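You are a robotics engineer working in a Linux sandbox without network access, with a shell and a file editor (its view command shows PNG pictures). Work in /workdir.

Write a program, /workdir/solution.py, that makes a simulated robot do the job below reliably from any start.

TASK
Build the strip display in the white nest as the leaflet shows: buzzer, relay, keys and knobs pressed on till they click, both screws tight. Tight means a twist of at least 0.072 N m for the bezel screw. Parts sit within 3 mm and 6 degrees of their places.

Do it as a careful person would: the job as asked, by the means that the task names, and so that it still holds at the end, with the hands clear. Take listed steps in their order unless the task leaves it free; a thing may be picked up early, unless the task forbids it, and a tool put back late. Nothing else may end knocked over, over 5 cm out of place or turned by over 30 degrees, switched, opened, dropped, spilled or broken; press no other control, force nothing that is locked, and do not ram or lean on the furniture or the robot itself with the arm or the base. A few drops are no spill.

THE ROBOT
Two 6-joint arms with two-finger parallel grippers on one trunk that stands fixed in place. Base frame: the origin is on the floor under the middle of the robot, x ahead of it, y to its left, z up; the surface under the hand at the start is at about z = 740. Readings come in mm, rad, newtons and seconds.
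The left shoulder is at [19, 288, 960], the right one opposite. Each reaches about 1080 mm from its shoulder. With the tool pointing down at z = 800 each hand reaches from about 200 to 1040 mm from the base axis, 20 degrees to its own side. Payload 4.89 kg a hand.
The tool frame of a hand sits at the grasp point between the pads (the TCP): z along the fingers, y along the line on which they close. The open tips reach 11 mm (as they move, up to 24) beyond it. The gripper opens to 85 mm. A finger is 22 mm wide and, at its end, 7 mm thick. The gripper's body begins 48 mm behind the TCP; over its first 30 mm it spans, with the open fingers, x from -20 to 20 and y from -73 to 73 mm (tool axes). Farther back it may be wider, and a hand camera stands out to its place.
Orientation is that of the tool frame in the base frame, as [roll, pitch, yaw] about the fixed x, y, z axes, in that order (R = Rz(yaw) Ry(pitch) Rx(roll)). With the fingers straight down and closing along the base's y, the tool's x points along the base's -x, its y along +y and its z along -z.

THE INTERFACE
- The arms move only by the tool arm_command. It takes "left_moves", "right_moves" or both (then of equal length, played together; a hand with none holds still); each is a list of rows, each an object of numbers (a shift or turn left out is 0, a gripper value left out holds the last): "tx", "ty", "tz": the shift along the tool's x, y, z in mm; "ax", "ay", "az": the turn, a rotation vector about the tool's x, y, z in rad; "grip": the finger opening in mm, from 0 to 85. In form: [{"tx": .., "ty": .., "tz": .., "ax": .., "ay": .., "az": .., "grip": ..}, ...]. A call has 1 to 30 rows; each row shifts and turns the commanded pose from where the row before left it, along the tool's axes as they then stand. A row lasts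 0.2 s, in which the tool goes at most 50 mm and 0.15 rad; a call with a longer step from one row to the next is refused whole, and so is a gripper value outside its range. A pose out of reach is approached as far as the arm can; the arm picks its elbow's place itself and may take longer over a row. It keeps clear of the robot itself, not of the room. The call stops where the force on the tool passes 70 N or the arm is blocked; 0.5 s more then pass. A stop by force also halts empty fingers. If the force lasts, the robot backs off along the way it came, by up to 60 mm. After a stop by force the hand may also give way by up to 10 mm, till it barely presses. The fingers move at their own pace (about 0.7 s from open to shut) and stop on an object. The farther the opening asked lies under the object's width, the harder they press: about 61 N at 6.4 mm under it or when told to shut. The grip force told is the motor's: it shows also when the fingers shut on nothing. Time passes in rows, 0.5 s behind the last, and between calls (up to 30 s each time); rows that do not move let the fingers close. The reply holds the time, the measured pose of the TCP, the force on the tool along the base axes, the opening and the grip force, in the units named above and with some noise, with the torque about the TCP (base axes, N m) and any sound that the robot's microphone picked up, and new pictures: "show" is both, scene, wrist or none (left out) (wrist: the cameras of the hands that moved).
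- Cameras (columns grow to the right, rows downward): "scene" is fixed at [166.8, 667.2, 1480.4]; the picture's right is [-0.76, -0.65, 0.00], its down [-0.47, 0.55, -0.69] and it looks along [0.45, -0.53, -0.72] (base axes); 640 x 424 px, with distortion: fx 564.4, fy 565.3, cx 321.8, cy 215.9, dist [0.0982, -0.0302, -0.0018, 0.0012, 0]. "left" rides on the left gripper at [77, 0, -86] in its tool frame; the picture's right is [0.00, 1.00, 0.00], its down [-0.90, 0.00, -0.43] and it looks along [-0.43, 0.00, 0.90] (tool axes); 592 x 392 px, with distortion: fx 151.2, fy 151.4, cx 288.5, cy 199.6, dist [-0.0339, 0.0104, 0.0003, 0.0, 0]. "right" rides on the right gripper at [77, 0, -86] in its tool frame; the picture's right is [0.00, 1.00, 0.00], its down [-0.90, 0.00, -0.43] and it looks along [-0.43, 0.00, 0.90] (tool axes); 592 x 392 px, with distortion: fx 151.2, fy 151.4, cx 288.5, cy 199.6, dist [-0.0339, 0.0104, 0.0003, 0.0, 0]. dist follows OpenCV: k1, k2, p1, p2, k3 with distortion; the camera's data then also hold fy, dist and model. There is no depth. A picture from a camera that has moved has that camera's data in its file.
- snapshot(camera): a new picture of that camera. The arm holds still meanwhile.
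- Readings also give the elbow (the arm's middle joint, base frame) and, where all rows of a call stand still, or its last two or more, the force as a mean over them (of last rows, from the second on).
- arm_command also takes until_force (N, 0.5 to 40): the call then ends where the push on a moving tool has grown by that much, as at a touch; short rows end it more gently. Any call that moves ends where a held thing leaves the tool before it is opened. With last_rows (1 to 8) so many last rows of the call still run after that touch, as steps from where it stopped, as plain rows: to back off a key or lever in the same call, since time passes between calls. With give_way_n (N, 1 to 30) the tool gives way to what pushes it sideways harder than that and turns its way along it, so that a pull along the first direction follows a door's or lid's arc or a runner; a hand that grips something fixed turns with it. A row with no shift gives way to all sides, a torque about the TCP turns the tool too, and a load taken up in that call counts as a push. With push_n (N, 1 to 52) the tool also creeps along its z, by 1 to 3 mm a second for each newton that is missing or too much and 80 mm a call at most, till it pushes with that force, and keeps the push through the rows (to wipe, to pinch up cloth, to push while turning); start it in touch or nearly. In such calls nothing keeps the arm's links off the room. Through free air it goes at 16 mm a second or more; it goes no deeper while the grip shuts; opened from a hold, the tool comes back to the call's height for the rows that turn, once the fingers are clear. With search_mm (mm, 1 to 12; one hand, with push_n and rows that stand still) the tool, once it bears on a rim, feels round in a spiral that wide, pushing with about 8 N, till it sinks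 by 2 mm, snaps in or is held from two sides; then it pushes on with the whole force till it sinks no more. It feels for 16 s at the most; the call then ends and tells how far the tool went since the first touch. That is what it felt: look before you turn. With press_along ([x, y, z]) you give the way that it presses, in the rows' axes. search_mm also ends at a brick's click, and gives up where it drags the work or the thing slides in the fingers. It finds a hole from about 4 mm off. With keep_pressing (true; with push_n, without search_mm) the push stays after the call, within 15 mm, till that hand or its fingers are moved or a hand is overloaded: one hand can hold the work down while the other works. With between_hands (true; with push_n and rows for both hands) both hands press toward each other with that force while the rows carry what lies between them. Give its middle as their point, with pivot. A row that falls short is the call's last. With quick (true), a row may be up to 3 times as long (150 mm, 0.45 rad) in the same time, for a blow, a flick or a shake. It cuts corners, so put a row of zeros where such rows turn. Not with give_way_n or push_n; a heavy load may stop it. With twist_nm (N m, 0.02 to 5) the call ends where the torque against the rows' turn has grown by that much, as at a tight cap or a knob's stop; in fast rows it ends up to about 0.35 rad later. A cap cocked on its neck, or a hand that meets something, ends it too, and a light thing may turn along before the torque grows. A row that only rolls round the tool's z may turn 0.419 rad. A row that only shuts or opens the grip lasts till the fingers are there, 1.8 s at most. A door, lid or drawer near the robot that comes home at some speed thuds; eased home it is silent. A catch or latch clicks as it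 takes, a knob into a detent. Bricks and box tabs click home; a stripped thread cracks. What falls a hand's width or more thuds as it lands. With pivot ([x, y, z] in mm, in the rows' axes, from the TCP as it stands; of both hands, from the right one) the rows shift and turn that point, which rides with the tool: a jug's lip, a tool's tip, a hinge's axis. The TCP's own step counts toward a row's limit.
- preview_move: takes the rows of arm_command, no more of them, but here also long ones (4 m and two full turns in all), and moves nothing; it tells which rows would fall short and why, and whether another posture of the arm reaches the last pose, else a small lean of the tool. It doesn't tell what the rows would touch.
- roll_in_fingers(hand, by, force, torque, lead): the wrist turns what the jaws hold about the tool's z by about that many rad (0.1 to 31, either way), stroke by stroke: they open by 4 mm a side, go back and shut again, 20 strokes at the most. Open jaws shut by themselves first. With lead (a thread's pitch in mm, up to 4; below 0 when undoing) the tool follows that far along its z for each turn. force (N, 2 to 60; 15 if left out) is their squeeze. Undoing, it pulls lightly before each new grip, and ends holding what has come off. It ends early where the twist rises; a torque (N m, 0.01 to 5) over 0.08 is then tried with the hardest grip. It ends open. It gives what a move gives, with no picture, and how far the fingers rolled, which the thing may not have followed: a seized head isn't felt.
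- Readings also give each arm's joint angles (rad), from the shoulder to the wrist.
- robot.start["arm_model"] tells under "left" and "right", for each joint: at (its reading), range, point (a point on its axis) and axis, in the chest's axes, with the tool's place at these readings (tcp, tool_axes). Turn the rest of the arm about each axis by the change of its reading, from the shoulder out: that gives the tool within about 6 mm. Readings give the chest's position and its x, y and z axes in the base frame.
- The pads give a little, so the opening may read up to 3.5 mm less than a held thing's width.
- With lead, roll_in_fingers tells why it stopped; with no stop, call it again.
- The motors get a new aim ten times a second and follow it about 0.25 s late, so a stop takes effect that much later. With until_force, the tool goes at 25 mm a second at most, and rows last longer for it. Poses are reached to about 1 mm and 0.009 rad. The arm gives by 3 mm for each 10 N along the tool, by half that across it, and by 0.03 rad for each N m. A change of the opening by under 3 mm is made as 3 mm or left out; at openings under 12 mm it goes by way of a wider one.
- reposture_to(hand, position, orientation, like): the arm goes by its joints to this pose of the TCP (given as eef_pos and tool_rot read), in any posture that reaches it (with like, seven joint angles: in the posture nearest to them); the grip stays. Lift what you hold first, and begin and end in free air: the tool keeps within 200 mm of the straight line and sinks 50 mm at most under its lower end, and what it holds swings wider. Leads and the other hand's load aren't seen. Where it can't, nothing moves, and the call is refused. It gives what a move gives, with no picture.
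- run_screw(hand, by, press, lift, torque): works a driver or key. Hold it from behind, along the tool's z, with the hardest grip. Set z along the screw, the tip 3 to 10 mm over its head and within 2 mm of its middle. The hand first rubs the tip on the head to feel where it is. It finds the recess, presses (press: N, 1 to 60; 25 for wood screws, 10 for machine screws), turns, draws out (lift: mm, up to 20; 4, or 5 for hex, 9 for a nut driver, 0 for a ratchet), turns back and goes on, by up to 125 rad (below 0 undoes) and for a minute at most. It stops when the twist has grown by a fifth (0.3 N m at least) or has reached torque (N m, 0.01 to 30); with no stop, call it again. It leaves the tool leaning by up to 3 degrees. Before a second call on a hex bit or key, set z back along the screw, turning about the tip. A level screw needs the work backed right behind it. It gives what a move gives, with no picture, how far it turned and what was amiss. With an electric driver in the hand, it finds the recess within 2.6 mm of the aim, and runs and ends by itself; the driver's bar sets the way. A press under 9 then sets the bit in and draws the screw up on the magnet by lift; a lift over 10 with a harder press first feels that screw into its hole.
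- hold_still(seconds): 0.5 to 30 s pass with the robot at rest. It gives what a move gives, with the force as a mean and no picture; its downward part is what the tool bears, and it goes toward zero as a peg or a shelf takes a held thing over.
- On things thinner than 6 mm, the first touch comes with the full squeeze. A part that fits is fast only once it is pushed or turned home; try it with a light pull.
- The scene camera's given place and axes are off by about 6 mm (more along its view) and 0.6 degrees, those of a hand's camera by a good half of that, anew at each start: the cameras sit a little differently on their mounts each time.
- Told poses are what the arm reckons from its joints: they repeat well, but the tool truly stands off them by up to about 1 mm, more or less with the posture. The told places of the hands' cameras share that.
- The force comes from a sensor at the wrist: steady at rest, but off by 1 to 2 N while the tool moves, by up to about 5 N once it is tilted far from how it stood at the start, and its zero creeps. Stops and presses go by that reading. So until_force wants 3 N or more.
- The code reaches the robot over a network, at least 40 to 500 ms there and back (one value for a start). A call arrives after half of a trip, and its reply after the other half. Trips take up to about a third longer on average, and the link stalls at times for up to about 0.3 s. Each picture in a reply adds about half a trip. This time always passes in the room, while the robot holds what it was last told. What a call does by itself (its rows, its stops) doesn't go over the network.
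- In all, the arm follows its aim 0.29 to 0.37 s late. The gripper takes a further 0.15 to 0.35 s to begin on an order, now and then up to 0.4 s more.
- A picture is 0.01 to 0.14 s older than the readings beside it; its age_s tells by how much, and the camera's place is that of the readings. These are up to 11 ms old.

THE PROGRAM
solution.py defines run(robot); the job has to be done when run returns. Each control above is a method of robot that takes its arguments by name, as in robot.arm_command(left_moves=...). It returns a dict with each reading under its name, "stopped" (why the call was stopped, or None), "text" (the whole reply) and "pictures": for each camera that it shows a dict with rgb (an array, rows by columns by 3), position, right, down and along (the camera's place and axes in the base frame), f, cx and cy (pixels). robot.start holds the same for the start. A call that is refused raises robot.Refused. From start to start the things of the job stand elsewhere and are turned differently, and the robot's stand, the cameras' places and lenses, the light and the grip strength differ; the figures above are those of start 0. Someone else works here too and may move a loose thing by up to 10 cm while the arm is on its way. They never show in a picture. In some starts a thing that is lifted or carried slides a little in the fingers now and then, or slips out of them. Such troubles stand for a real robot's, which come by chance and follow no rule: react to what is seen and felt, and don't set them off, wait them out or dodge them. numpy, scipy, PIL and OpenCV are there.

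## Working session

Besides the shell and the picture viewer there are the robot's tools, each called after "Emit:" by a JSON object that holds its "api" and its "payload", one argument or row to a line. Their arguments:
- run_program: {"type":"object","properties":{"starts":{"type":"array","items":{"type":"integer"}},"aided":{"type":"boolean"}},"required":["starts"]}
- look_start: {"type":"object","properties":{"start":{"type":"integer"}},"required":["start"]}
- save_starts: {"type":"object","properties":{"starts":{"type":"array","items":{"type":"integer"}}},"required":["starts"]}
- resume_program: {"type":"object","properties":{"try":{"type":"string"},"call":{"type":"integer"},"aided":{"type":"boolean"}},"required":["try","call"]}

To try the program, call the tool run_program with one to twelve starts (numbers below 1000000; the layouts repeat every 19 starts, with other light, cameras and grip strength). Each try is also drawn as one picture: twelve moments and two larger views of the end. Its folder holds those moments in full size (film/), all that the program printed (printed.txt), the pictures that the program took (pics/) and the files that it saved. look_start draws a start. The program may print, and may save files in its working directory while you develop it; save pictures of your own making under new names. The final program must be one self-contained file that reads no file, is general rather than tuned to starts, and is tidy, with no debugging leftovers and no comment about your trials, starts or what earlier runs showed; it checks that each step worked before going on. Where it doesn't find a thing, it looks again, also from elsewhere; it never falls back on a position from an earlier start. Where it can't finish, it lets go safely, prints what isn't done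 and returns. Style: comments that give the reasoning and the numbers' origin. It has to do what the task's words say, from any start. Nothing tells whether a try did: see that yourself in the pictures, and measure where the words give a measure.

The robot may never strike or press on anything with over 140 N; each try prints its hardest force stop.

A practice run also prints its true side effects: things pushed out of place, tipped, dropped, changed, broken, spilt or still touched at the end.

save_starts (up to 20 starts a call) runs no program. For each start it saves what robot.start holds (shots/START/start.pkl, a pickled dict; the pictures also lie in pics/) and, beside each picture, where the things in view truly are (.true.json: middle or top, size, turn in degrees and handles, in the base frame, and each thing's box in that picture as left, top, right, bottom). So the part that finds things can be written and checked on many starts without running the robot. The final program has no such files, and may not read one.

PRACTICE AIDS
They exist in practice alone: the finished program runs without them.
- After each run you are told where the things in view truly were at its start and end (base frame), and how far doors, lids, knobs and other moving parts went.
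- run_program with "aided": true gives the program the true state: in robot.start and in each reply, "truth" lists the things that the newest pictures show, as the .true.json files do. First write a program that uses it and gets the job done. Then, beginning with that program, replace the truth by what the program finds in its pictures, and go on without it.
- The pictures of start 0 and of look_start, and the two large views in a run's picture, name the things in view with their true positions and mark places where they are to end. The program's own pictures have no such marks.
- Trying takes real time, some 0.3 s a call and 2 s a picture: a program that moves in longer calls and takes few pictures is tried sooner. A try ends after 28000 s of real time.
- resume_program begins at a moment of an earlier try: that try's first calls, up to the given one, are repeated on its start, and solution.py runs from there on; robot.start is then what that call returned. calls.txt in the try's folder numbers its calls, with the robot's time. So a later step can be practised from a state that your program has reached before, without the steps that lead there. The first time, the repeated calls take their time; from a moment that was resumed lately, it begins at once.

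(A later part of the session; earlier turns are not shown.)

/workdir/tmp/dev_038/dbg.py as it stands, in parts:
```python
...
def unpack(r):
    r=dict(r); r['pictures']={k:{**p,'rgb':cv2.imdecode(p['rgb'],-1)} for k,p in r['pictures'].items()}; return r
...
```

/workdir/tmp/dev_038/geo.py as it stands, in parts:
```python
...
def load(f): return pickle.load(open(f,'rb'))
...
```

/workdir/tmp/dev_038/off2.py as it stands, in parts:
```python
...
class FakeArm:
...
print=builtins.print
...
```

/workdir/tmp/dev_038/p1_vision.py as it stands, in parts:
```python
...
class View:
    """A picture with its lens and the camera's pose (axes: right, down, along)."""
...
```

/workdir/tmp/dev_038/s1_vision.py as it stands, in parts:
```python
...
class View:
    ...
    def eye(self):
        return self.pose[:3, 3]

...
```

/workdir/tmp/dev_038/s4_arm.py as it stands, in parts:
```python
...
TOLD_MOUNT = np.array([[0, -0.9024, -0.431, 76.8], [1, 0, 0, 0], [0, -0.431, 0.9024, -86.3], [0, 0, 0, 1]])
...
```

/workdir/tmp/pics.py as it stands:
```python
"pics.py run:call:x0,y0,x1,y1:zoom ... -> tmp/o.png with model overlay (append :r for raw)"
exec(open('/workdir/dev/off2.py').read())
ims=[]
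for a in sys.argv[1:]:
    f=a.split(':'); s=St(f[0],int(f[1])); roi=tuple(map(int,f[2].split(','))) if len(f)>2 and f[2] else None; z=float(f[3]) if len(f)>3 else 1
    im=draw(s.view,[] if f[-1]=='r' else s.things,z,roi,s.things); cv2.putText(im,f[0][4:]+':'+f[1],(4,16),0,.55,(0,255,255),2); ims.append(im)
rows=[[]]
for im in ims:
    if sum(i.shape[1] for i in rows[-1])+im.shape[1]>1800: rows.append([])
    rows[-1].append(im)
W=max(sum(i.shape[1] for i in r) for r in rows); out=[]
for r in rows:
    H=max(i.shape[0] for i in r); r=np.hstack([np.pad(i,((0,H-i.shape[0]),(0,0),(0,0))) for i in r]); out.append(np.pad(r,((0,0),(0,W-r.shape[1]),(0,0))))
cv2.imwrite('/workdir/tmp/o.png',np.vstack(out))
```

```bash
cd /workdir && ./lg 039_start4 30 104 150 | grep -v " see " | cut -c1-150 | head -70; ./lg 039_start3 85 104 150 | grep -v " see "; rm -f tmp/o.png; python3 tmp/pics.py 039_start4:65:130,20,470,300:1.6 039_start4:101:130,20,470,300:1.6 039_start3:89:130,20,470,300:1.6 039_start3:92:130,20,470,300:1.6  039_start2:707:130,20,470,300:1.6 039_start1:419:130,20,470,300:1.6
```

```text
#31 calibration left [ 2.79 -3.52 -1.35] [-6.84 2.45 -2.79] [0.05 0.05 0. ] 0.5 0.9937388193202147 5
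#32 room [('block', 759.0, -360.0), ('driver', 742.0, -321.0), ('leaflet', 1028.0, 46.0), ('bezel', 510.0, 267.0), ('board', 598.0, 230.0), ('housing'
#32 STEP the housing at 0, 0 mm from the strip's middle 97.4
#33 find housing [-2.34 0. ] 0.99
#33 plan housing ('left', 0.0, (3.4))
#34 take housing [-0.02 0.24] 0.95
#37 gap 50.8 50.5 [0.1 0.1 0.5]
#39 Again, since stopped in row 1 (left hand): the held thing left the tool; the commanded pose is now the measured one.
#47 find housing [-2.8 0.95] 0.76
#52 fallen 5 [740.11 308.68 756.83] [ 0. -0.01] 0.96 1.18 1378
#52 fallen 5 [738.65 320.85 756.9 ] [0. 0.01] 0.84 0.84 1363
#52 fallen 15 [740.11 308.68 756.83] [ 0. -0.01] 0.96 1.18 1378
#52 fallen 15 [738.65 320.85 756.9 ] [0. 0.01] 0.84 0.84 1363
#52 fallen 25 [740.11 308.68 756.83] [ 0. -0.01] 0.96 1.18 1378
#52 fallen 25 [738.65 320.85 756.91] [0. 0.01] 0.84 0.84 1363
#53 find housing [-0.7 0.07] 0.98
#53 plan housing ('left', 0.0, (8.5))
#55 find housing [0.07 0.14] 0.98
#55 plan housing ('left', 0.0, (7.5))
#56 take housing [-0.25 0.17] 0.91
#59 gap 50.8 50.5 [-0.1 0.7 0.2]
#61 work [-0.16 -0. -0.16] 2.8 1.0 75
#61 load housing 0 0 [-0.3 -0.2 -0.2] [-2.44 -2.89 -1.46] 0.96 355
#62 INJECT housing [684.33 -43.62 785.39]
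#62 Again, since the housing was dropped on purpose.
#66 fallen 15 [696.75 -30.76 764.4 ] [-0. 0.4] 0.66 0.66 1420
#66 fallen 15 [696.77 -18.52 764.36] [ 0. -0.4] 0.68 0.88 1401
#68 find housing [-1.96 0.21] 0.43
#73 find housing [-0.74 -0.08] 0.48
#78 find housing [-0.4 0.18] 0.6
#81 fallen 15 [696.57 -80.5 765.71] [-0.01 0.4 ] 0.75 0.75 1401
#81 fallen 15 [696.61 -69.25 765.31] [ 0.01 -0.4 ] 0.66 0.66 1419
#82 find housing [0.04 0.06] 0.73
#82 plan housing ('right', 0.7, (4.6))
#83 take housing [ 0.85 -0.13] 0.8
#86 gap 51.1 50.5 [-0.4 1.2 0.8]
#88 work [ 0.35 -0. -0.03] -3.0 1.0 65
#88 load housing 0 0 [-0.34 0.27 1.01] [-0.58 8.52 1.09] 0.82 309
#89 load housing 0 0 [ 0.03 -0.01 -0.28] [-1.2 2.49 -0.82] 0.8 308
#89 work [ 0.35 -0. 0.52] -0.9 0.96 106
#91 at [-0.27 -0.14 6.87] [-0.6 0.7 -1.5]
#92 push 10 False [-1.6 0.3 10.4] 780.0 
#93 at [ 0.53 -0.31 2.86] [-0.6 0.5 0.4]
#94 push 10 False [ 5.8 -3.5 5.2] 777.9 
#95 searched [ 3.04 -0.98 1.96]
#99 inspect housing [-1.5 0.47 1.63] [110.91 -14.73 2.86] 0.65 943
#99 Again, since the housing doesn't sit as it should.
#85 gap 16.0 16 [ 0.2 -0.2 0.6]
#87 INJECT board [513. -52.42 795.74]
#87 Again, since the board was dropped on purpose.
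#90 fallen 5 [512.83 -61.43 770.72] [-0.02 -0.07] 0.67 0.67 1206
#90 fallen 5 [513.57 -61.55 768.96] [0.02 0.04] 0.8 1.07 1206
#90 fallen 15 [512.86 -61.44 770.7 ] [-0.02 -0.06] 0.67 0.67 1206
#90 fallen 15 [513.57 -61.56 768.95] [0.02 0.04] 0.8 1.07 1206
#90 fallen 25 [512.86 -61.43 770.7 ] [-0.02 -0.06] 0.67 0.67 1206
#90 fallen 25 [513.6 -61.57 768.95] [0.02 0.04] 0.8 1.06 1206
#90 fallen 35 [512.85 -61.42 770.71] [-0.02 -0.06] 0.67 0.67 1206
#90 fallen 35 [513.58 -61.57 768.93] [0.02 0.04] 0.8 1.06 1206
#91 find board [-0.41 0.02] 0.78
#91 plan board ('left', 0.0, (5.4))
#92 take board [ 0.11 -0.11] 0.58
#95 gap 8.4 16 [ 0.3 -0.5 2.5]
#96 Again, since the fingers didn't shut on the board.
#97 find board [2.49 0.07] 0.67
#97 plan board ('left', 0.0, (5.7))
#98 take board [-0.45 0.58] 0.6
#101 gap 9.2 16 [-0.3 -0.4 0.8]
#102 Again, since the fingers didn't shut on the board.
#103 find board [ 0.27 -0.25] 0.71
#103 plan board ('left', 0.0, (7.4))
```

View /workdir/tmp/o.png

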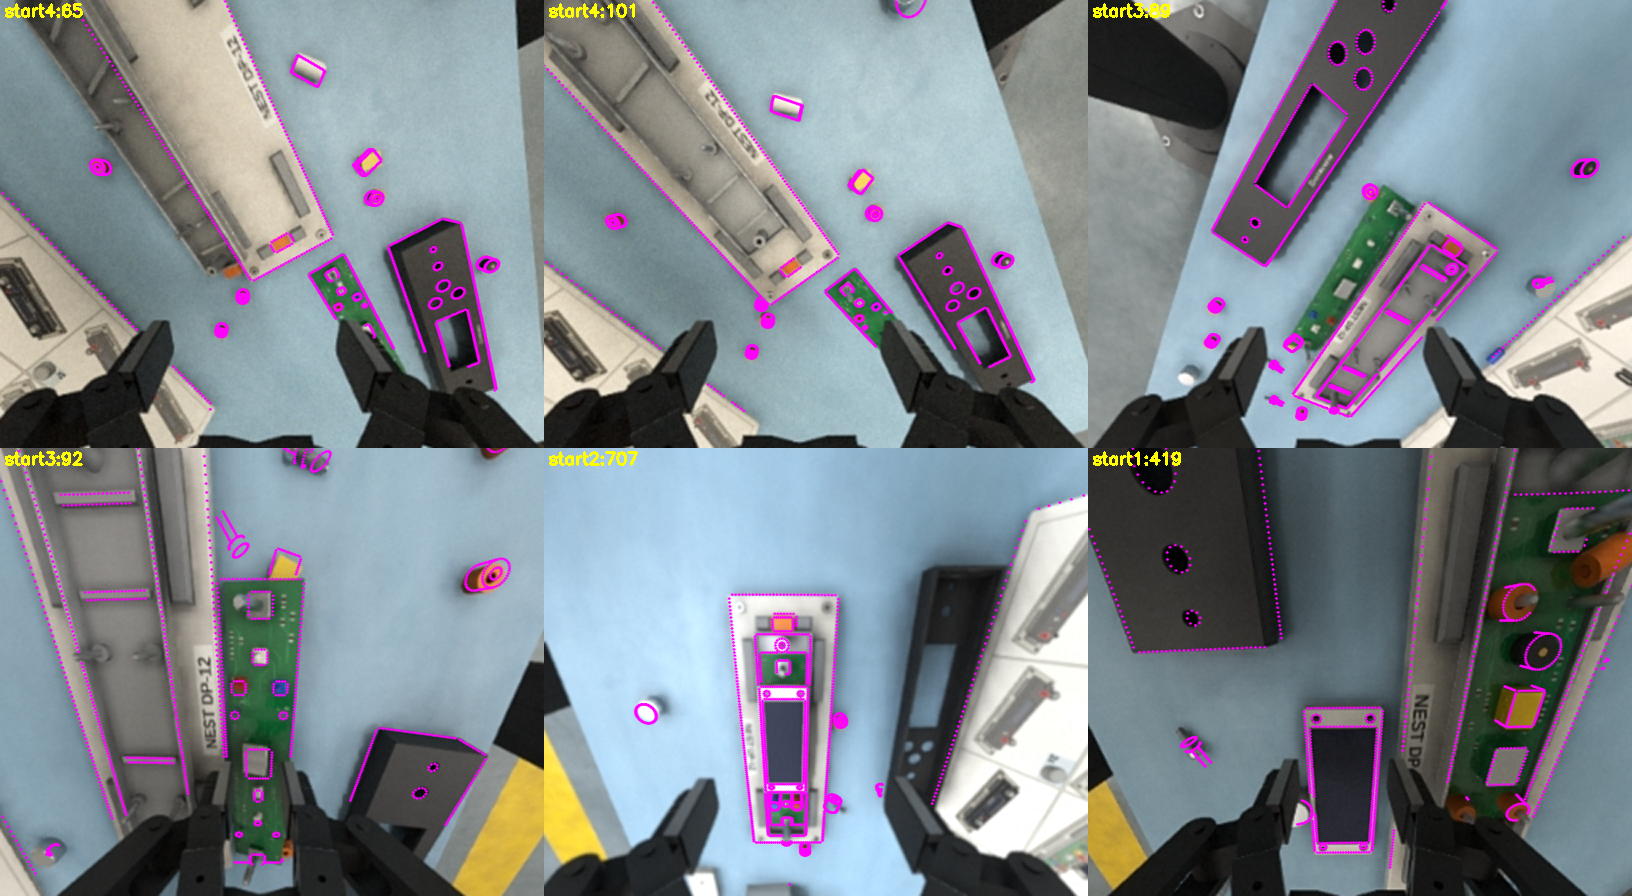

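```bash
cd /workdir && for a in "039_start1 293 301" "039_start1 513 540" "039_start2 299 313" "039_start2 559 580" "039_start0 119 140" "039_start0 690 716"; do echo "== $a"; ./lg $a 130 | grep -v " see " | cut -c1-130 | head -24; done; rm -f tmp/o.png; python3 tmp/pics.py 039_start1:296:150,40,450,260:1.9 039_start1:517:150,40,450,260:1.9 039_start2:304:190,80,390,230:2.8 039_start2:563:190,80,390,230:2.8  039_start0:123:150,40,450,260:1.9 039_start0:703:150,40,450,260:1.9
```

```text
== 039_start1 293 301
#293 INJECT spacer [577.41 207. 779.9 ]
#293 Again, since the spacer was dropped on purpose.
#296 stray [538.83 181.22 767. ] 0.494408067070316
#296 stray [538.88 181.25 769.71] [0. 1. 0.]
#296 plan spacer None
#299 drag spacer [538.88 181.25 775.71] [1. 0. 0.] -0.9076883982854724 [-0.8 0.2 0.2]
#300 Again, since the spacer couldn't be gripped where it was.
== 039_start1 513 540
#513 INJECT screw [503.66 117.57 809.83]
#513 Again, since the screw was dropped on purpose.
#516 stray [490.88 80.19 755. ] 0.3652422856859052
#518 find screw (([478.69, 101.85, 741.88]), ([ 0.13, -0.98, 0.16])) 0.52
#519 find screw (([477.91, 37.22, 741.88]), ([0.15, 0.98, 0.16])) 0.43
#521 find screw (([584.71, 137.8 , 741.88]), ([-0.1 , -0.98, 0.16])) 0.56
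#522 find screw (([584.22, 151.01, 741.88]), ([-0.09, -0.98, 0.16])) 0.44
#522 plan screw None
#522 Again, since the screw couldn't be gripped where it was.
#524 find screw (([477.12, 100.16, 741.88]), ([ 0.23, -0.96, 0.16])) 0.49
#524 plan screw None
#524 Again, since the screw couldn't be gripped where it was.
#525 find screw (([480.07, 172.23, 741.88]), ([-0.1 , 0.98, 0.16])) 0.56
#527 find screw (([478.86, 58.14, 741.88]), ([0.14, 0.98, 0.16])) 0.64
#527 plan screw None
#527 Again, since the screw couldn't be gripped where it was.
#529 find screw (([480.31, 172. , 741.88]), ([-0.12, 0.98, 0.16])) 0.61
#529 plan screw ('right', 2.5, (13.7))
#530 take screw [0. 0.] 0.86
#532 Again, since the fingers met something beside the screw.
== 039_start2 299 313
#299 INJECT white key [604.19 -30.42 787.12]
#299 Again, since the white key was dropped on purpose.
#303 stray [632.44 -37.97 767. ] 0.4938746874702077
#303 stray [628.6 -38.18 772.48] [0.97 0.26 0. ]
#303 plan white key ('left', 2.5, (11.4))
#304 take white key [0. 0.] 1
#306 Again, since the fingers met something beside the white key.
#309 stray [632.44 -37.97 767. ] 0.4944761453483637
#309 stray [628.7 -38.53 772.12] [0.97 0.26 0. ]
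#309 plan white key ('left', 4.5, (12.8))
#310 take white key [0. 0.] 1
#312 Again, since the fingers met something beside the white key.
== 039_start2 559 580
#559 Again, since the spacer has left the fingers.
#562 stray [691.45 -29.04 797. ] 0.498732981907146
#562 stray [681.62 -21.21 817.47] [-0.26 0.97 0. ]
#562 plan spacer ('right', 0.0, (2.7))
#563 take spacer [0. 0.] 1
#566 gap 4.0 12.0 [0. 0.1 0.6]
#567 Again, since the fingers didn't shut on the spacer.
#570 stray [691.45 -30.04 797. ] 0.4985058090889446
#570 stray [680. -21.46 818.25] [0. 1. 0.]
#570 plan spacer ('right', 0.0, (2.8))
#571 take spacer [0. 0.] 1
#574 gap 4.4 12.0 [0. 0.2 0.8]
#575 Again, since the fingers didn't shut on the spacer.
#578 stray [691.53 34.96 797. ] 0.49833136031108505
#578 stray [679.13 28.61 818.25] [-0.26 0.97 0. ]
#578 plan spacer ('right', 0.0, (3.3))
#579 take spacer [0. 0.] 1
== 039_start0 119 140
#119 INJECT buzzer [679.48 69.61 774.26]
#119 Again, since the buzzer was dropped on purpose.
#122 stray [690.69 13.95 755.01] 0.47105918186232076
#123 find buzzer (([693.86, 9.05, 747. ]), ([-0.54, 0.84, 0. ])) 0.83
#124 bore 0.71 127.55595545450342 True
#124 plan buzzer None
#124 plan buzzer None
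#127 drag buzzer [691.11 13.84 754.5 ] [1. 0. 0.] -5.399997471730899 [0.2 0. 0. ]
#128 Again, since the buzzer couldn't be gripped where it was.
#130 find buzzer (([705.27, 13.2 , 740. ]), ([-0., -0., 1.])) 0.82
#130 plan buzzer ('left', 0.0, (3.6))
#131 take buzzer [1.48 0.62] 0.65
#134 gap 9.9 14 [0.5 0.5 0.6]
#135 Again, since the fingers didn't shut on the buzzer.
== 039_start0 690 716
#690 table 0.2118810100474775 True [1.1 0.4 0.4]
#692 gap 8.7 9.0 [ 0.8 0.2 -0.7]
#694 work [0.01 0.78 0.65] -1.1 0.91 155
#696 at [0.12 0.2 2.94] [-0.2 -0.6 1.8]
#698 at [-0.24 -0.8 2.76] [-0.4 -0.4 2. ]
#700 at [0.92 0.18 0.04] [-0.6 -0.4 1.2]
#704 work [0.12 0.48 3.57] 0.1 0.73 476
#704 inspect screw [-0.66 1.49 -0.21] [26.14 -2.27 -0.1 ] 0.49 70
#704 Again, since the screw doesn't sit as it should.
#708 stray [622.71 56.98 785.01] 0.3880056712089571
#708 stray [623.21 49.78 787.97] [0.26 0.95 0.16]
#708 plan screw ('right', 0.5, (5.4))
#710 take screw [0. 0.] 1
#713 gap 1.9 9.0 [-0.5 2. 4.7]
#714 Again, since the fingers didn't shut on the screw.bash: 11543 Killed                     python3 tmp/pics.py 039_start1:296:150,40,450,260:1.9 039_start1:517:150,40,450,260:1.9 039_start2:304:190,80,390,230:2.8 039_start2:563:190,80,390,230:2.8 039_start0:123:150,40,450,260:1.9 039_start0:703:150,40,450,260:1.9
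```

View /workdir/tmp/o.png

```text
The path /workdir/tmp/o.png does not exist. Please provide a valid path.
```

```bash
cd /workdir && cat dev/off2.py; free -m; du -sh runs; df -h /workdir | tail -1; ls -la runs/039_start2/*.pkl; sed -n 186,320p dev/s3_find.py
```

```text
"offline helpers for the real program"
import pickle,glob,sys,os,json,time
for f in sorted(glob.glob('/workdir/dev/s[0-9]*.py')): exec(compile(open(f).read(),f,'exec'))
exec(open('/workdir/dev/dbg.py').read())
VERB=True
def log(*a):
    if VERB: print(*a)
_s=open('/workdir/dev/off.py').read()
exec(_s[_s.index('def stack'):_s.index('def ortho')]); exec(_s[_s.index('def truth_of'):])
if 'TOLD_MOUNT' not in globals(): TOLD_MOUNT = np.array([[0, -0.9024, -0.431, 76.8], [1, 0, 0, 0], [0, -0.431, 0.9024, -86.3], [0, 0, 0, 1]])
class FakeArm:
    def __init__(s,side): s.side=side; s.mount=TOLD_MOUNT.copy(); s.offset=np.zeros(3)
def tapeviews(run,arms=None):
    arms=arms or {s:FakeArm(s) for s in ('left','right')}; out={}
    for n,e in enumerate(read_tape(os.path.basename(glob.glob('/workdir/runs/'+run)[0]))):
        if isinstance(e[2],str): continue
        r=unpack(e[2])
        for side,p in r['pictures'].items():
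            if side=='scene' or n==0: continue
            u,_,vt=np.linalg.svd(np.array([p['right'],p['down'],p['along']],float).T); T=np.eye(4); T[:3,:3]=u@vt@TOLD_MOUNT[:3,:3].T; T[:3,3]=r[side+'_eef_pos']
            out[n]=View(p,arms[side],T,r[side+'_finger_gap'])
    return out
def survey_views(s): return list(tapeviews('02[34]_start%d'%s).values())
def draw(view,things,s=2,roi=None,covers=()):
    roi=roi or (0,0,592,392); im=cv2.resize(view.rgb[roi[1]:roi[3],roi[0]:roi[2],::-1].astype(np.uint8),None,fx=s,fy=s,interpolation=cv2.INTER_CUBIC); C=inv(view.pose)
    for t in things:
        uv=seen_edges(view,t.shape,C@t.pose,[(view.hand,inv(view.arm.mount))]+[(c.shape,C@c.pose) for c in covers if c is not t])[2]
        for p in (uv-roi[:2]+.5)*s-.5: cv2.circle(im,(int(round(p[0]*16)),int(round(p[1]*16))),12,(255,0,255),-1,cv2.LINE_AA,4)
    return im
print=builtins.print

class St:
    "state of a run just before call n's reply was used; s.view = that call's picture"
    cache={}
    def __init__(s,run,n):
        run=os.path.basename(glob.glob('/workdir/runs/'+run)[0])
        if run not in St.cache:
            S={}
            with open('/workdir/runs/%s/state.pkl'%run,'rb') as f:
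                try:
                    while True: k,v=pickle.load(f); S[k]=v
                except EOFError: pass
            arms={k:FakeArm(k) for k in ('left','right')}
            for k,a in arms.items(): a.mount,a.offset=S[max(S)]['arms'][k][:2]
            St.cache[run]=S,tapeviews(run,arms),arms
        S,s.views,s.arms=St.cache[run]; d=S[max(k for k in S if k<=n)]; s.outline=d['outline']; s.view=s.views.get(n)
        s.large,s.small,s.built=([Thing(*t) for t in d[g]] for g in ('large','small','built')); s.load=None
        if s.view:
            _,_,kind,s.hold=d['arms'][s.view.arm.side]
            if kind: s.load=Thing(kind,s.view.tool@s.hold)
        s.things=s.large+s.small+s.built+([s.load] if s.load else [])
    def get(s,kind): return next(t for t in s.built+s.things if t.kind==kind)
def ortho(view,T,w,h,s):
    a=(np.arange(int(w*s))+.5)/s-w/2; b=h/2-(np.arange(int(h*s))+.5)/s
    P=np.stack(np.broadcast_arrays(a[None],b[:,None],0.),-1)
    return np.clip(sample(view.rgb,view.project(apply(T,P)),cv2.INTER_CUBIC),0,255)[...,::-1].astype(np.uint8).copy()
exec(_s[_s.index('def bundle'):_s.index('def getview')])
exec(open('/workdir/tmp/recal.py').read())
def job_at(run,n):
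    "a Job with the state at call n (no robot)"
    s=St(run,n); run=os.path.basename(glob.glob('/workdir/runs/'+run)[0]); T=read_tape(run)
    class Rb: start=unpack(T[0][2])
    J=Job(Rb); R=J.room; R.outline,R.large,R.small,R.built=s.outline,s.large,s.small,s.built
    for a in J.arms:
        a.mount,a.offset=s.arms[a.side].mount,s.arms[a.side].offset; a.take(unpack(T[n][2])); a.aim=a.pose
    J.arm=max(J.arms,key=lambda a:size((a.pose-a.home)[:3,3])); return J,s
               total        used        free      shared  buff/cache   available
Mem:            3984         271        3804          13          65        3713
Swap:              0           0           0
6.9G	runs
/dev/vda        252G  8.5G   73G  11% /
-rw-r--r-- 1 agent agent   5557844 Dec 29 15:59 runs/039_start2/state.pkl
-rw-r--r-- 1 agent agent 225917526 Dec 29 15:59 runs/039_start2/tape.pkl

    @property
    def kind(self):
        """What small part it looks like, if any. The limits lie half way between the parts' tints and sizes."""
        light, warm, green = self.tint
        if self.length > 38 or (green > 0.15 and warm < 0.55):
            return None
        if warm < -0.25:
            return "blue key"
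        if green < -0.18 and warm > 0.3:
            return "red key"
        if warm > 0.42 - 0.3 * min(light, 0):
            return "relay" if green > 0.12 * warm else "spacer"
        if self.width > max(16.5, 0.82 * self.length):
            return "knob"
        if light < -0.55 and self.width > max(6, 0.45 * self.length):
            return "buzzer"
        if light > -0.2 and warm > 0.19 and self.width > 9.5:
            return "white key"
        return "screw" if warm > 0.05 and self.length < 28 else None

    @property
    def strange(self):
        """Too large for a small part, and no shadow."""
        return self.length > 38 and self.width > 14 and size(self.tint[1:]) > 0.15


def hull_of(bare):
    """The table is convex, so the hull of its bare part leaves out the floor beyond its edge."""
    corners = cv2.convexHull(np.argwhere(bare)[:, ::-1].astype(np.int32))
    return cv2.fillConvexPoly(np.zeros(bare.shape, np.uint8), corners, 1) > 0


def find_spots(view, known, outline):
    """The patches that a picture shows beside the known things, strongest colour first."""
    height = view.eye[2] - TABLE
    step = height / 170                                     # about a pixel
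    points = grid(view.eye, 1.2 * height, step, TABLE + 5)  # half way up a small part
    tint, seen = plan_view([view], points)
    seen[seen] = view.shows(view.on_level(points[seen], TABLE), known, 1 + 1.5 * step)
    smooth = cv2.GaussianBlur(tint, (0, 0), 0.8)
    # A thing differs from the table in hue (1 for a grey one), or is darker than any shadow.
    strength = np.maximum(size(smooth[..., 1:]) / GREY[1], -2 * smooth[..., 0] - 0.9)
    bare = ndimage.binary_opening(seen & (strength < 0.3) & (inward(outline, points) > -10), iterations=2)
    if bare.sum() < 100:
        return []
    free = seen & ndimage.binary_erosion(hull_of(bare))
    border = ~ndimage.binary_erosion(seen)
    peaks = free & (strength == ndimage.maximum_filter(np.where(free, strength, 0), 5)) & (strength > 0.22)
    hue, spots = unit(smooth[..., 1:]), []

    def spread_from(seed, where):
        labels, _ = ndimage.label(free & where)
        return ndimage.binary_fill_holes(labels == labels[seed])

    for seed in sorted(map(tuple, np.argwhere(peaks)), key=lambda seed: -strength[seed]):
        if not free[seed]:
            continue
        patch = spread_from(seed, strength > 0.5 * min(strength[seed], 0.9))
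        if size(smooth[seed][1:]) > 0.45:
            # A coloured thing ends where its own hue does. A mere dot of colour is the black buzzer's brass.
            coloured = spread_from(seed, (hue @ hue[seed] > 0.85) & (strength > 0.5 * strength[seed]))
            if coloured.sum() * step ** 2 > 60 or np.median(smooth[patch, 0]) > -0.6:
                patch = coloured
        area, inner = patch.sum() * step ** 2, ndimage.distance_transform_edt(patch)
        free &= ~ndimage.binary_dilation(patch, iterations=4)       # colours bleed by a few pixels
        if area > 20 and inner.max() > 1.2:
            xy = points[patch][:, :2]
            spread, axes = np.linalg.eigh(np.cov(xy.T))
            spots.append(Spot(xy.mean(0), heading(axes[:, 1]), math.sqrt(12 * spread[1]), (2 * inner.max() - 1) * step,
                              np.median(tint[inner > 0.3 * inner.max()], 0), border[inner == 1].mean()))
    return spots


def place_screw(view, spot, covers):
    """A lying screw's pose near that spot, and how well it fits (0 to 1).

    Its bright steel has no steady edges, so its outline is laid on how much of the table's blue is covered."""
    square = grid(spot, 25, 0.5, TABLE + 3.8)
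    tint = view.tint_at(square)
    blue = np.exp(tint[..., 0]) * (1 - tint[..., 1] / GREY[1])
    covered = np.clip((0.65 - blue) / 0.4, 0, 1)        # a shadow takes a third of the blue at most
    seen = view.shows(view.on_level(square.reshape(-1, 3), TABLE), covers, 1.5).reshape(blue.shape)
    bare = ndimage.binary_opening((covered < 0.2) & (bareness(tint) > 0.4) | ~seen, iterations=3)
    table = hull_of(bare) if bare.any() else bare
    beyond = 0.5 * ndimage.distance_transform_edt(~table)
    points, covered = square[seen & table], covered[seen & table]
    xy = points[:, :2]
    near = covered * (size(xy - spot[:2]) < 14)
    if near.sum() < 20:
        return at(*spot[:2], TABLE) @ LYING["screw"], 0.0

    def outline_of(values):
        """The lens blurs the head's corners off: it shows as an oval of 7 x 8.4 mm."""
        along, across = apply(inv(at(*values[:2], 0, values[2])), points)[:, :2].T
        head = 3.8 * (np.hypot((along + 0.8) / 3.5, across / 4.2) - 1)
        return np.clip(0.5 - np.minimum(head, np.maximum(abs(along + 9) - 9, abs(across) - 2)) / 1.2, 0, 1)

    def misfit(values):
        """The shank may overhang the table's edge, but not the heavy head."""
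        overhang = ndimage.map_coordinates(beyond, (values[:2, None] - square[0, 0, :2, None]) / 0.5, order=1, mode="nearest")
        return ((outline_of(values) - covered) ** 2).sum() + 100 * overhang[0]

    def refined(yaw):
        first = np.r_[middle + 6 * np.array([math.cos(yaw), math.sin(yaw)]), yaw]
        return optimize.minimize(misfit, first, method="Nelder-Mead", options={
            "initial_simplex": first + np.vstack([np.zeros(3), np.diag([1.5, 1.5, 0.15])]), "xatol": 0.01, "fatol": 0.1})

    middle = near @ xy / near.sum()
    longest = heading(np.linalg.eigh(np.cov(xy.T, aweights=near))[1][:, 1])
    best = min(refined(longest), refined(longest + PI), key=lambda result: result.fun).x
    model, close = outline_of(best), size(xy - best[:2] + 7 * np.array([math.cos(best[2]), math.sin(best[2])])) < 15
    overlap = np.minimum(model, covered)[close].sum() / (np.maximum(model, covered)[close].sum() + 1)
    return at(*best[:2], TABLE, best[2]) @ LYING["screw"], overlap


def place_again(thing, view, covers):
    """Lays a thing that rests on the table on a new picture. Gives its pose and how well it fits (0 to 1)."""
    covers = [cover for cover in covers if cover is not thing]
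    if thing.kind == "screw":
        return place_screw(view, thing.middle, covers)
    motion, found = align([thing], [view], covers, on_plane(2, 0.1 if thing.radius < 20 else 0.03))
    pose = motion @ thing.pose
    pose[2, 3] = thing.pose[2, 3]
    return pose, found.share * min(1, found.count / 20)


def postures(kind, place, yaw):
    """The ways in which a small part may rest with its middle there, the likelier ones first."""
    yaws = yaw + np.arange(0, PI, PI / 6)
    upright = [at(*place[:2], TABLE, a) for a in (yaws if kind == "relay" else [0])]
    lying = [at(*place[:2], TABLE, a) @ LYING[kind] for a in ([yaw] if kind in (*SWITCHES, "screw") else yaws)]
    return lying if kind == "screw" else lying + upright if kind in SWITCHES else upright + lying
```

```bash
cd /workdir && cat >> dev/off2.py <<'E'
class LazyTape:
    def __init__(s,run):
        s.path='/workdir/runs/%s/tape.pkl'%run; ix='/workdir/tmp/ix_%s.pkl'%run
        if os.path.exists(ix): s.ix=pickle.load(open(ix,'rb')); return
        s.ix=[]
        with open(s.path,'rb') as f:
            while True:
                p=f.tell()
                try: e=pickle.load(f)
                except (EOFError,pickle.UnpicklingError): break
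                s.ix.append((p,[] if isinstance(e[2],str) else [k for k in e[2]['pictures'] if k!='scene']))
        pickle.dump(s.ix,open(ix,'wb'))
    def __len__(s): return len(s.ix)
    def __getitem__(s,n):
        with open(s.path,'rb') as f: f.seek(s.ix[n][0]); return pickle.load(f)
class LazyViews:
    def __init__(s,run,arms): s.T,s.arms,s.c=LazyTape(run),arms,{}
    def __iter__(s): return iter(n for n,e in enumerate(s.T.ix) if e[1] and n)
    def __contains__(s,n): return 0<n<len(s.T) and bool(s.T.ix[n][1])
    def get(s,n): return s[n] if n in s else None
    def values(s): return [s[n] for n in s]
    def __getitem__(s,n):
        if n not in s.c:
            if len(s.c)>12: s.c.pop(next(iter(s.c)))
            r=unpack(s.T[n][2]); side=s.T.ix[n][1][0]; p=r['pictures'][side]
            u,_,vt=np.linalg.svd(np.array([p['right'],p['down'],p['along']],float).T); T=np.eye(4); T[:3,:3]=u@vt@TOLD_MOUNT[:3,:3].T; T[:3,3]=r[side+'_eef_pos']
            s.c[n]=View(p,s.arms[side],T,r[side+'_finger_gap'])
        return s.c[n]
def tapeviews(run,arms=None): return LazyViews(os.path.basename(glob.glob('/workdir/runs/'+run)[0]),arms or {s:FakeArm(s) for s in ('left','right')})
read_tape=LazyTape
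def truth_at(run,n,word):
    T=LazyTape(os.path.basename(glob.glob('/workdir/runs/'+run)[0])); return [t for t in T[n][2].get('truth') or [] if word in str(t.get('name'))]
E
rm -f tmp/o.png; python3 tmp/pics.py 039_start1:296:150,40,450,260:1.9 039_start1:516:150,40,450,260:1.9 039_start2:304:190,80,390,230:2.8 039_start2:562:150,40,450,260:1.9  039_start0:123:150,40,450,260:1.9 039_start0:703:150,40,450,260:1.9; python3 - <<'E'
exec(open('/workdir/dev/off2.py').read())
T=LazyTape('039_start2'); t=T[303][2].get('truth'); print(type(t), str(t)[:900])
E
```

```text
<class 'list'> [{'name': 'rear housing', 'centre': [635.0, 6.0, 767.0], 'size': [254.0, 51.0, 30.0], 'yaw': -90.0, 'tilt': 0, 'foot_top_z': [752.0, 782.0]}, {'name': 'circuit board', 'centre': [636.0, 0.0, 778.0], 'size': [208.0, 43.0, 34.0], 'yaw': -90.0, 'tilt': 0, 'foot_top_z': [761.0, 795.0]}, {'name': 'orange spacer', 'centre': [484.0, 187.0, 745.0], 'size': [12.0, 12.0, 11.0], 'yaw': -122.0, 'tilt': 0, 'foot_top_z': [740.0, 751.0]}, {'name': 'orange spacer', 'centre': [730.0, -36.0, 745.0], 'size': [12.0, 12.0, 11.0], 'yaw': 152.0, 'tilt': 0, 'foot_top_z': [740.0, 751.0]}, {'name': 'orange spacer', 'centre': [641.0, -186.0, 745.0], 'size': [12.0, 12.0, 11.0], 'yaw': 71.0, 'tilt': 0, 'foot_top_z': [740.0, 751.0]}, {'name': 'orange spacer', 'centre': [751.0, 105.0, 745.0], 'size': [12.0, 12.0, 11.0], 'yaw': -109.0, 'tilt': 0, 'foot_top_z': [740.0, 751.0]}, {'name': 'screen module', 'centre': [490.0
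```

View /workdir/tmp/o.png

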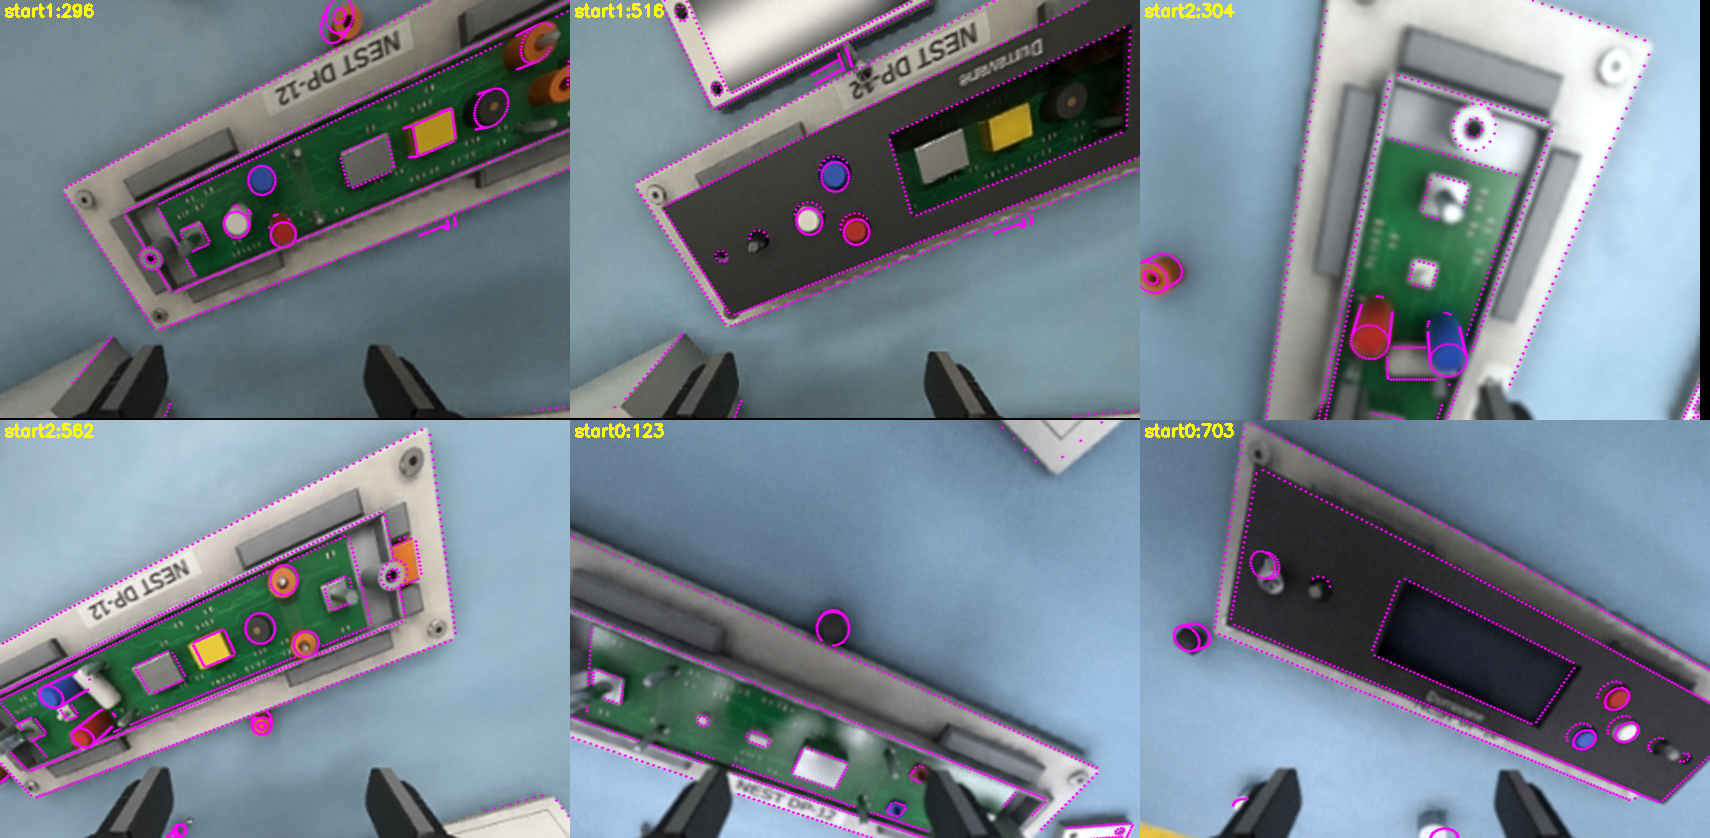

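```bash
cd /workdir && ./lg 039_start0 640 686 150 | grep -v " see \|fallen" | cut -c1-150 | head -60; python3 - <<'E'
exec(open('/workdir/dev/off2.py').read())
def tr(run,n,w):
    for t in truth_at(run,n,w): print(run,n,t['name'],t['centre'],t['yaw'],t['tilt'],t['foot_top_z'])
for n in (660,661,662,684,685,686,704):
    for w in ('bezel','screen','board','housing'): tr('039_start0',n,w)
E
```

```text
#640 Again, since the screen couldn't be gripped where it was.
#644 find screen [-0.5 0.12] 0.89
#644 plan screen ('right', 0.0, (5.0))
#645 take screen [0.02 0.03] 1.0
#648 gap 42.8 43 [-0.2 1.2 1.7]
#650 work [ 0.15 -0.1 0.28] -0.5 0.99 342
#650 load screen 0 0 [0.02 0.21 0.41] [-0.22 -4.18 2.54] 0.97 287
#651 load screen 0 0 [0.07 0.02 0.02] [-1.45 0.57 -1.18] 0.99 287
#651 work [ 0.08 -0.33 0.17] -0.4 0.92 236
#653 at [-0.14 -0.39 0.01] [0. 0.4 3.7]
#657 inspect screen [ 0.45 -0.06 0.3 ] [-4.56 -2.87 -2.17] 1.0 636
#657 check 0.9
#657 STEP the bezel at 0, 0 mm from the strip's middle 1948.5
#658 find bezel [-0.17 0.06] 0.91
#658 plan bezel ('right', 0.0, (2.9))
#659 take bezel [-0.36 -0.3 ] 0.95
#662 gap 58.0 58 [-0.6 1.1 3.6]
#664 work [-0.01 -0.07 0.61] 1.0 0.95 421
#664 load bezel 0 0 [-0.11 0.18 0.71] [ 0.69 11.73 0.2 ] 0.89 402
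#665 INJECT bezel [584.64 -0.04 820.01]
#665 Again, since the bezel was dropped on purpose.
#669 find bezel [-0.55 -0.16] 0.94
#669 plan bezel ('right', 0.0, (11.3))
#670 take bezel [ 0.08 -0.12] 0.9
#673 gap 58.0 58 [-0.4 1.4 6.1]
#675 work [-0.02 -0.01 0.61] 0.8 0.94 419
#675 load bezel 0 0 [-0.49 0.13 0.69] [0.48 6.72 2.44] 0.89 400
#675 load bezel 0 8 [-0.44 0.16 -0.08] [ 1.73 -1.7 1.97] 0.96 397
#676 load bezel 0 0 [ 0.04 0.01 -0. ] [-0.85 -0.68 0.19] 0.91 397
#676 work [0. 0. 0.] 0.0 0.0 0
#679 at [-0.13 0.22 0.77] [0.2 1.4 1.4]
#683 inspect bezel [0.67 0.5 0.6 ] [-1.71 1.67 -2.81] 0.93 934
#683 check 0.93
#683 STEP the screw at -112, 0 mm from the strip's middle 2016.0
#684 find screw (([519.37, 80.66, 741.88]), ([-0.78, -0.6 , 0.16])) 0.83
#684 plan screw ('left', 0.0, (5.4))
#686 find screw (([519.84, 80.84, 741.88]), ([-0.77, -0.62, 0.16])) 0.76
#686 plan screw ('left', 0.0, (3.9))
039_start0 660 front bezel [505.0, 305.0, 752.0] -90.0 0 [740.0, 764.0]
039_start0 660 bezel screw [518.0, 77.0, 743.0] -87.0 81 [736.0, 750.0]
039_start0 660 bezel screw [403.0, -34.0, 743.0] -131.0 76 [735.0, 751.0]
039_start0 660 screen module [635.0, 19.0, 778.0] -90.0 0 [774.0, 782.0]
039_start0 660 circuit board [635.0, -1.0, 778.0] -90.0 0 [761.0, 795.0]
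039_start0 660 rear housing [635.0, 6.0, 767.0] -90.0 0 [752.0, 782.0]
039_start0 661 front bezel [505.0, 305.0, 752.0] -90.0 0 [740.0, 764.0]
039_start0 661 bezel screw [518.0, 77.0, 743.0] -87.0 81 [736.0, 750.0]
039_start0 661 bezel screw [403.0, -34.0, 743.0] -131.0 76 [735.0, 751.0]
039_start0 661 screen module [635.0, 19.0, 778.0] -90.0 0 [774.0, 782.0]
039_start0 661 circuit board [635.0, -1.0, 778.0] -90.0 0 [761.0, 795.0]
039_start0 661 rear housing [635.0, 6.0, 767.0] -90.0 0 [752.0, 782.0]
039_start0 662 front bezel [504.0, 305.0, 752.0] -90.0 0 [740.0, 764.0]
039_start0 662 bezel screw [518.0, 77.0, 743.0] -87.0 81 [736.0, 750.0]
039_start0 662 bezel screw [403.0, -34.0, 743.0] -131.0 76 [735.0, 751.0]
039_start0 662 screen module [635.0, 19.0, 778.0] -90.0 0 [774.0, 782.0]
039_start0 662 circuit board [635.0, -1.0, 778.0] -90.0 0 [761.0, 795.0]
039_start0 662 rear housing [635.0, 6.0, 767.0] -90.0 0 [752.0, 782.0]
039_start0 684 front bezel [635.0, 1.0, 773.0] -90.0 0 [761.0, 785.0]
039_start0 684 bezel screw [512.0, 75.0, 743.0] 159.0 81 [736.0, 750.0]
039_start0 684 bezel screw [403.0, -34.0, 743.0] -132.0 76 [735.0, 751.0]
039_start0 684 screen module [636.0, 19.0, 778.0] -90.0 0 [774.0, 782.0]
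039_start0 684 circuit board [635.0, 0.0, 778.0] -90.0 0 [761.0, 795.0]
039_start0 684 rear housing [635.0, 6.0, 767.0] -90.0 0 [752.0, 782.0]
039_start0 685 front bezel [635.0, 1.0, 773.0] -90.0 0 [761.0, 785.0]
039_start0 685 bezel screw [512.0, 75.0, 743.0] 159.0 81 [736.0, 750.0]
039_start0 685 bezel screw [403.0, -34.0, 743.0] -132.0 76 [735.0, 751.0]
039_start0 685 screen module [636.0, 19.0, 778.0] -90.0 0 [774.0, 782.0]
039_start0 685 circuit board [635.0, 0.0, 778.0] -90.0 0 [761.0, 795.0]
039_start0 685 rear housing [635.0, 6.0, 767.0] -90.0 0 [752.0, 782.0]
039_start0 686 front bezel [635.0, 1.0, 773.0] -90.0 0 [761.0, 785.0]
039_start0 686 bezel screw [512.0, 75.0, 743.0] 159.0 81 [736.0, 750.0]
039_start0 686 bezel screw [403.0, -34.0, 743.0] -132.0 76 [735.0, 751.0]
039_start0 686 screen module [636.0, 19.0, 778.0] -90.0 0 [774.0, 782.0]
039_start0 686 circuit board [635.0, 0.0, 778.0] -90.0 0 [761.0, 795.0]
039_start0 686 rear housing [635.0, 6.0, 767.0] -90.0 0 [752.0, 782.0]
039_start0 704 front bezel [636.0, 0.0, 776.0] -90.0 2 [761.0, 792.0]
039_start0 704 bezel screw [636.0, 111.0, 790.0] -78.0 37 [778.0, 802.0]
039_start0 704 bezel screw [403.0, -34.0, 743.0] -132.0 76 [735.0, 751.0]
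039_start0 704 screen module [635.0, 18.0, 778.0] -90.0 0 [774.0, 782.0]
039_start0 704 circuit board [635.0, 0.0, 778.0] -90.0 0 [761.0, 795.0]
039_start0 704 rear housing [635.0, 6.0, 767.0] -90.0 0 [752.0, 782.0]
```

```bash
cd /workdir && python3 tc.py 039_start0 690 704 170; python3 - <<'E'
exec(open('/workdir/dev/off2.py').read())
def tr(run,n,w):
    for t in truth_at(run,n,w):
        if t['centre'][2]>760: print(n,t['name'],t['centre'],t['yaw'],t['tilt'],t['foot_top_z'])
for n in range(694,705):
    for w in ('bezel',): tr('039_start0',n,w)
E
rm -f tmp/o.png; python3 tmp/pics.py 039_start0:694:220,130,360,250:4 039_start0:703:120,60,260,180:4:r 039_start0:704::1:r
```

```text
690 2040s l  6  {'until_force': 5} [496.8, 62.2, 761.9] gap 20.1 0.3 F [1.1, 0.4, 0.4] stopped in row 6 (left hand): the force on the tool changed by as much as was asked; the commanded pose now lies on the row's line, as far along as the tool got
691 2042s l  1   [496.9, 62.2, 763.1] gap 20.1 0.0 F [0.9, 0.2, -0.9] 
692 2043s l  1 [2.0]  [496.9, 62.2, 763.2] gap 8.7 35.3 F [0.8, 0.2, -0.7] 
693 2045s l  2   [496.7, 62.0, 778.8] gap 8.7 35.0 F [0.6, 0.1, -1.2] 
694 2050s l  20   [636.6, 130.4, 829.8] gap 8.7 34.7 F [-0.5, -0.5, 1.5] 
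695 2052s l  3   [636.2, 130.4, 821.3] gap 8.7 35.1 F [-0.4, -0.3, 1.1] 
696 2054s l  9  {'until_force': 5} [636.6, 130.5, 814.3] gap 8.7 35.3 F [-0.2, -0.6, 1.8] stopped in row 9 (left hand): the force on the tool changed by as much as was asked; the commanded pose now lies on the row's line, as far along as the tool got
697 2056s l  2   [635.5, 130.9, 821.2] gap 8.7 34.9 F [-0.5, -0.7, 0.9] 
698 2059s l  9  {'until_force': 5} [635.6, 130.9, 814.1] gap 8.7 34.7 F [-0.4, -0.4, 2.0] stopped in row 9 (left hand): the force on the tool changed by as much as was asked; the commanded pose now lies on the row's line, as far along as the tool got
699 2060s l  2   [636.6, 129.8, 821.1] gap 8.7 34.5 F [-0.9, -0.4, 0.8] 
700 2063s l  9  {'until_force': 5} [636.6, 129.7, 811.4] gap 8.7 34.8 F [-0.6, -0.4, 1.2] 
701 2064s l  1 [20.0]  [637.1, 130.4, 812.6] gap 19.5 0.1 F [1.1, 0.2, 3.2] 
702 2066s l  6  {'until_force': 30} [636.0, 129.6, 841.3] gap 20.1 0.0 F [-0.4, -0.6, 0.5] 
703 2069s l  10 [85.0]  [578.2, 33.6, 824.1] gap 85.2 0.0 F [0.6, -0.1, 0.0] 
704 2071s l  4   [578.2, -76.2, 824.0] gap 85.2 0.1 F [0.0, 0.3, -0.1] 
694 front bezel [635.0, 1.0, 773.0] -90.0 0 [761.0, 785.0]
694 bezel screw [636.0, 113.0, 808.0] -107.0 2 [797.0, 818.0]
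695 front bezel [635.0, 1.0, 773.0] -90.0 0 [761.0, 785.0]
695 bezel screw [636.0, 113.0, 799.0] -107.0 2 [789.0, 809.0]
696 front bezel [635.0, 1.0, 773.0] -90.0 0 [761.0, 785.0]
696 bezel screw [636.0, 113.0, 792.0] -107.0 2 [782.0, 802.0]
697 front bezel [635.0, 1.0, 773.0] -90.0 0 [761.0, 785.0]
697 bezel screw [635.0, 114.0, 799.0] -107.0 2 [789.0, 809.0]
698 front bezel [635.0, 1.0, 773.0] -90.0 0 [761.0, 785.0]
698 bezel screw [635.0, 114.0, 792.0] -107.0 2 [782.0, 802.0]
699 front bezel [635.0, 1.0, 773.0] -90.0 0 [761.0, 785.0]
699 bezel screw [636.0, 113.0, 799.0] -107.0 2 [789.0, 809.0]
700 front bezel [635.0, 1.0, 773.0] -90.0 0 [761.0, 785.0]
700 bezel screw [636.0, 113.0, 789.0] -107.0 2 [779.0, 800.0]
701 front bezel [637.0, 0.0, 782.0] -90.0 2 [765.0, 800.0]
701 bezel screw [636.0, 112.0, 789.0] -78.0 36 [778.0, 801.0]
702 front bezel [636.0, 0.0, 776.0] -90.0 2 [761.0, 792.0]
702 bezel screw [636.0, 111.0, 790.0] -78.0 37 [778.0, 802.0]
703 front bezel [636.0, 0.0, 776.0] -90.0 2 [761.0, 792.0]
703 bezel screw [636.0, 111.0, 790.0] -78.0 37 [778.0, 802.0]
704 front bezel [636.0, 0.0, 776.0] -90.0 2 [761.0, 792.0]
704 bezel screw [636.0, 111.0, 790.0] -78.0 37 [778.0, 802.0]
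```

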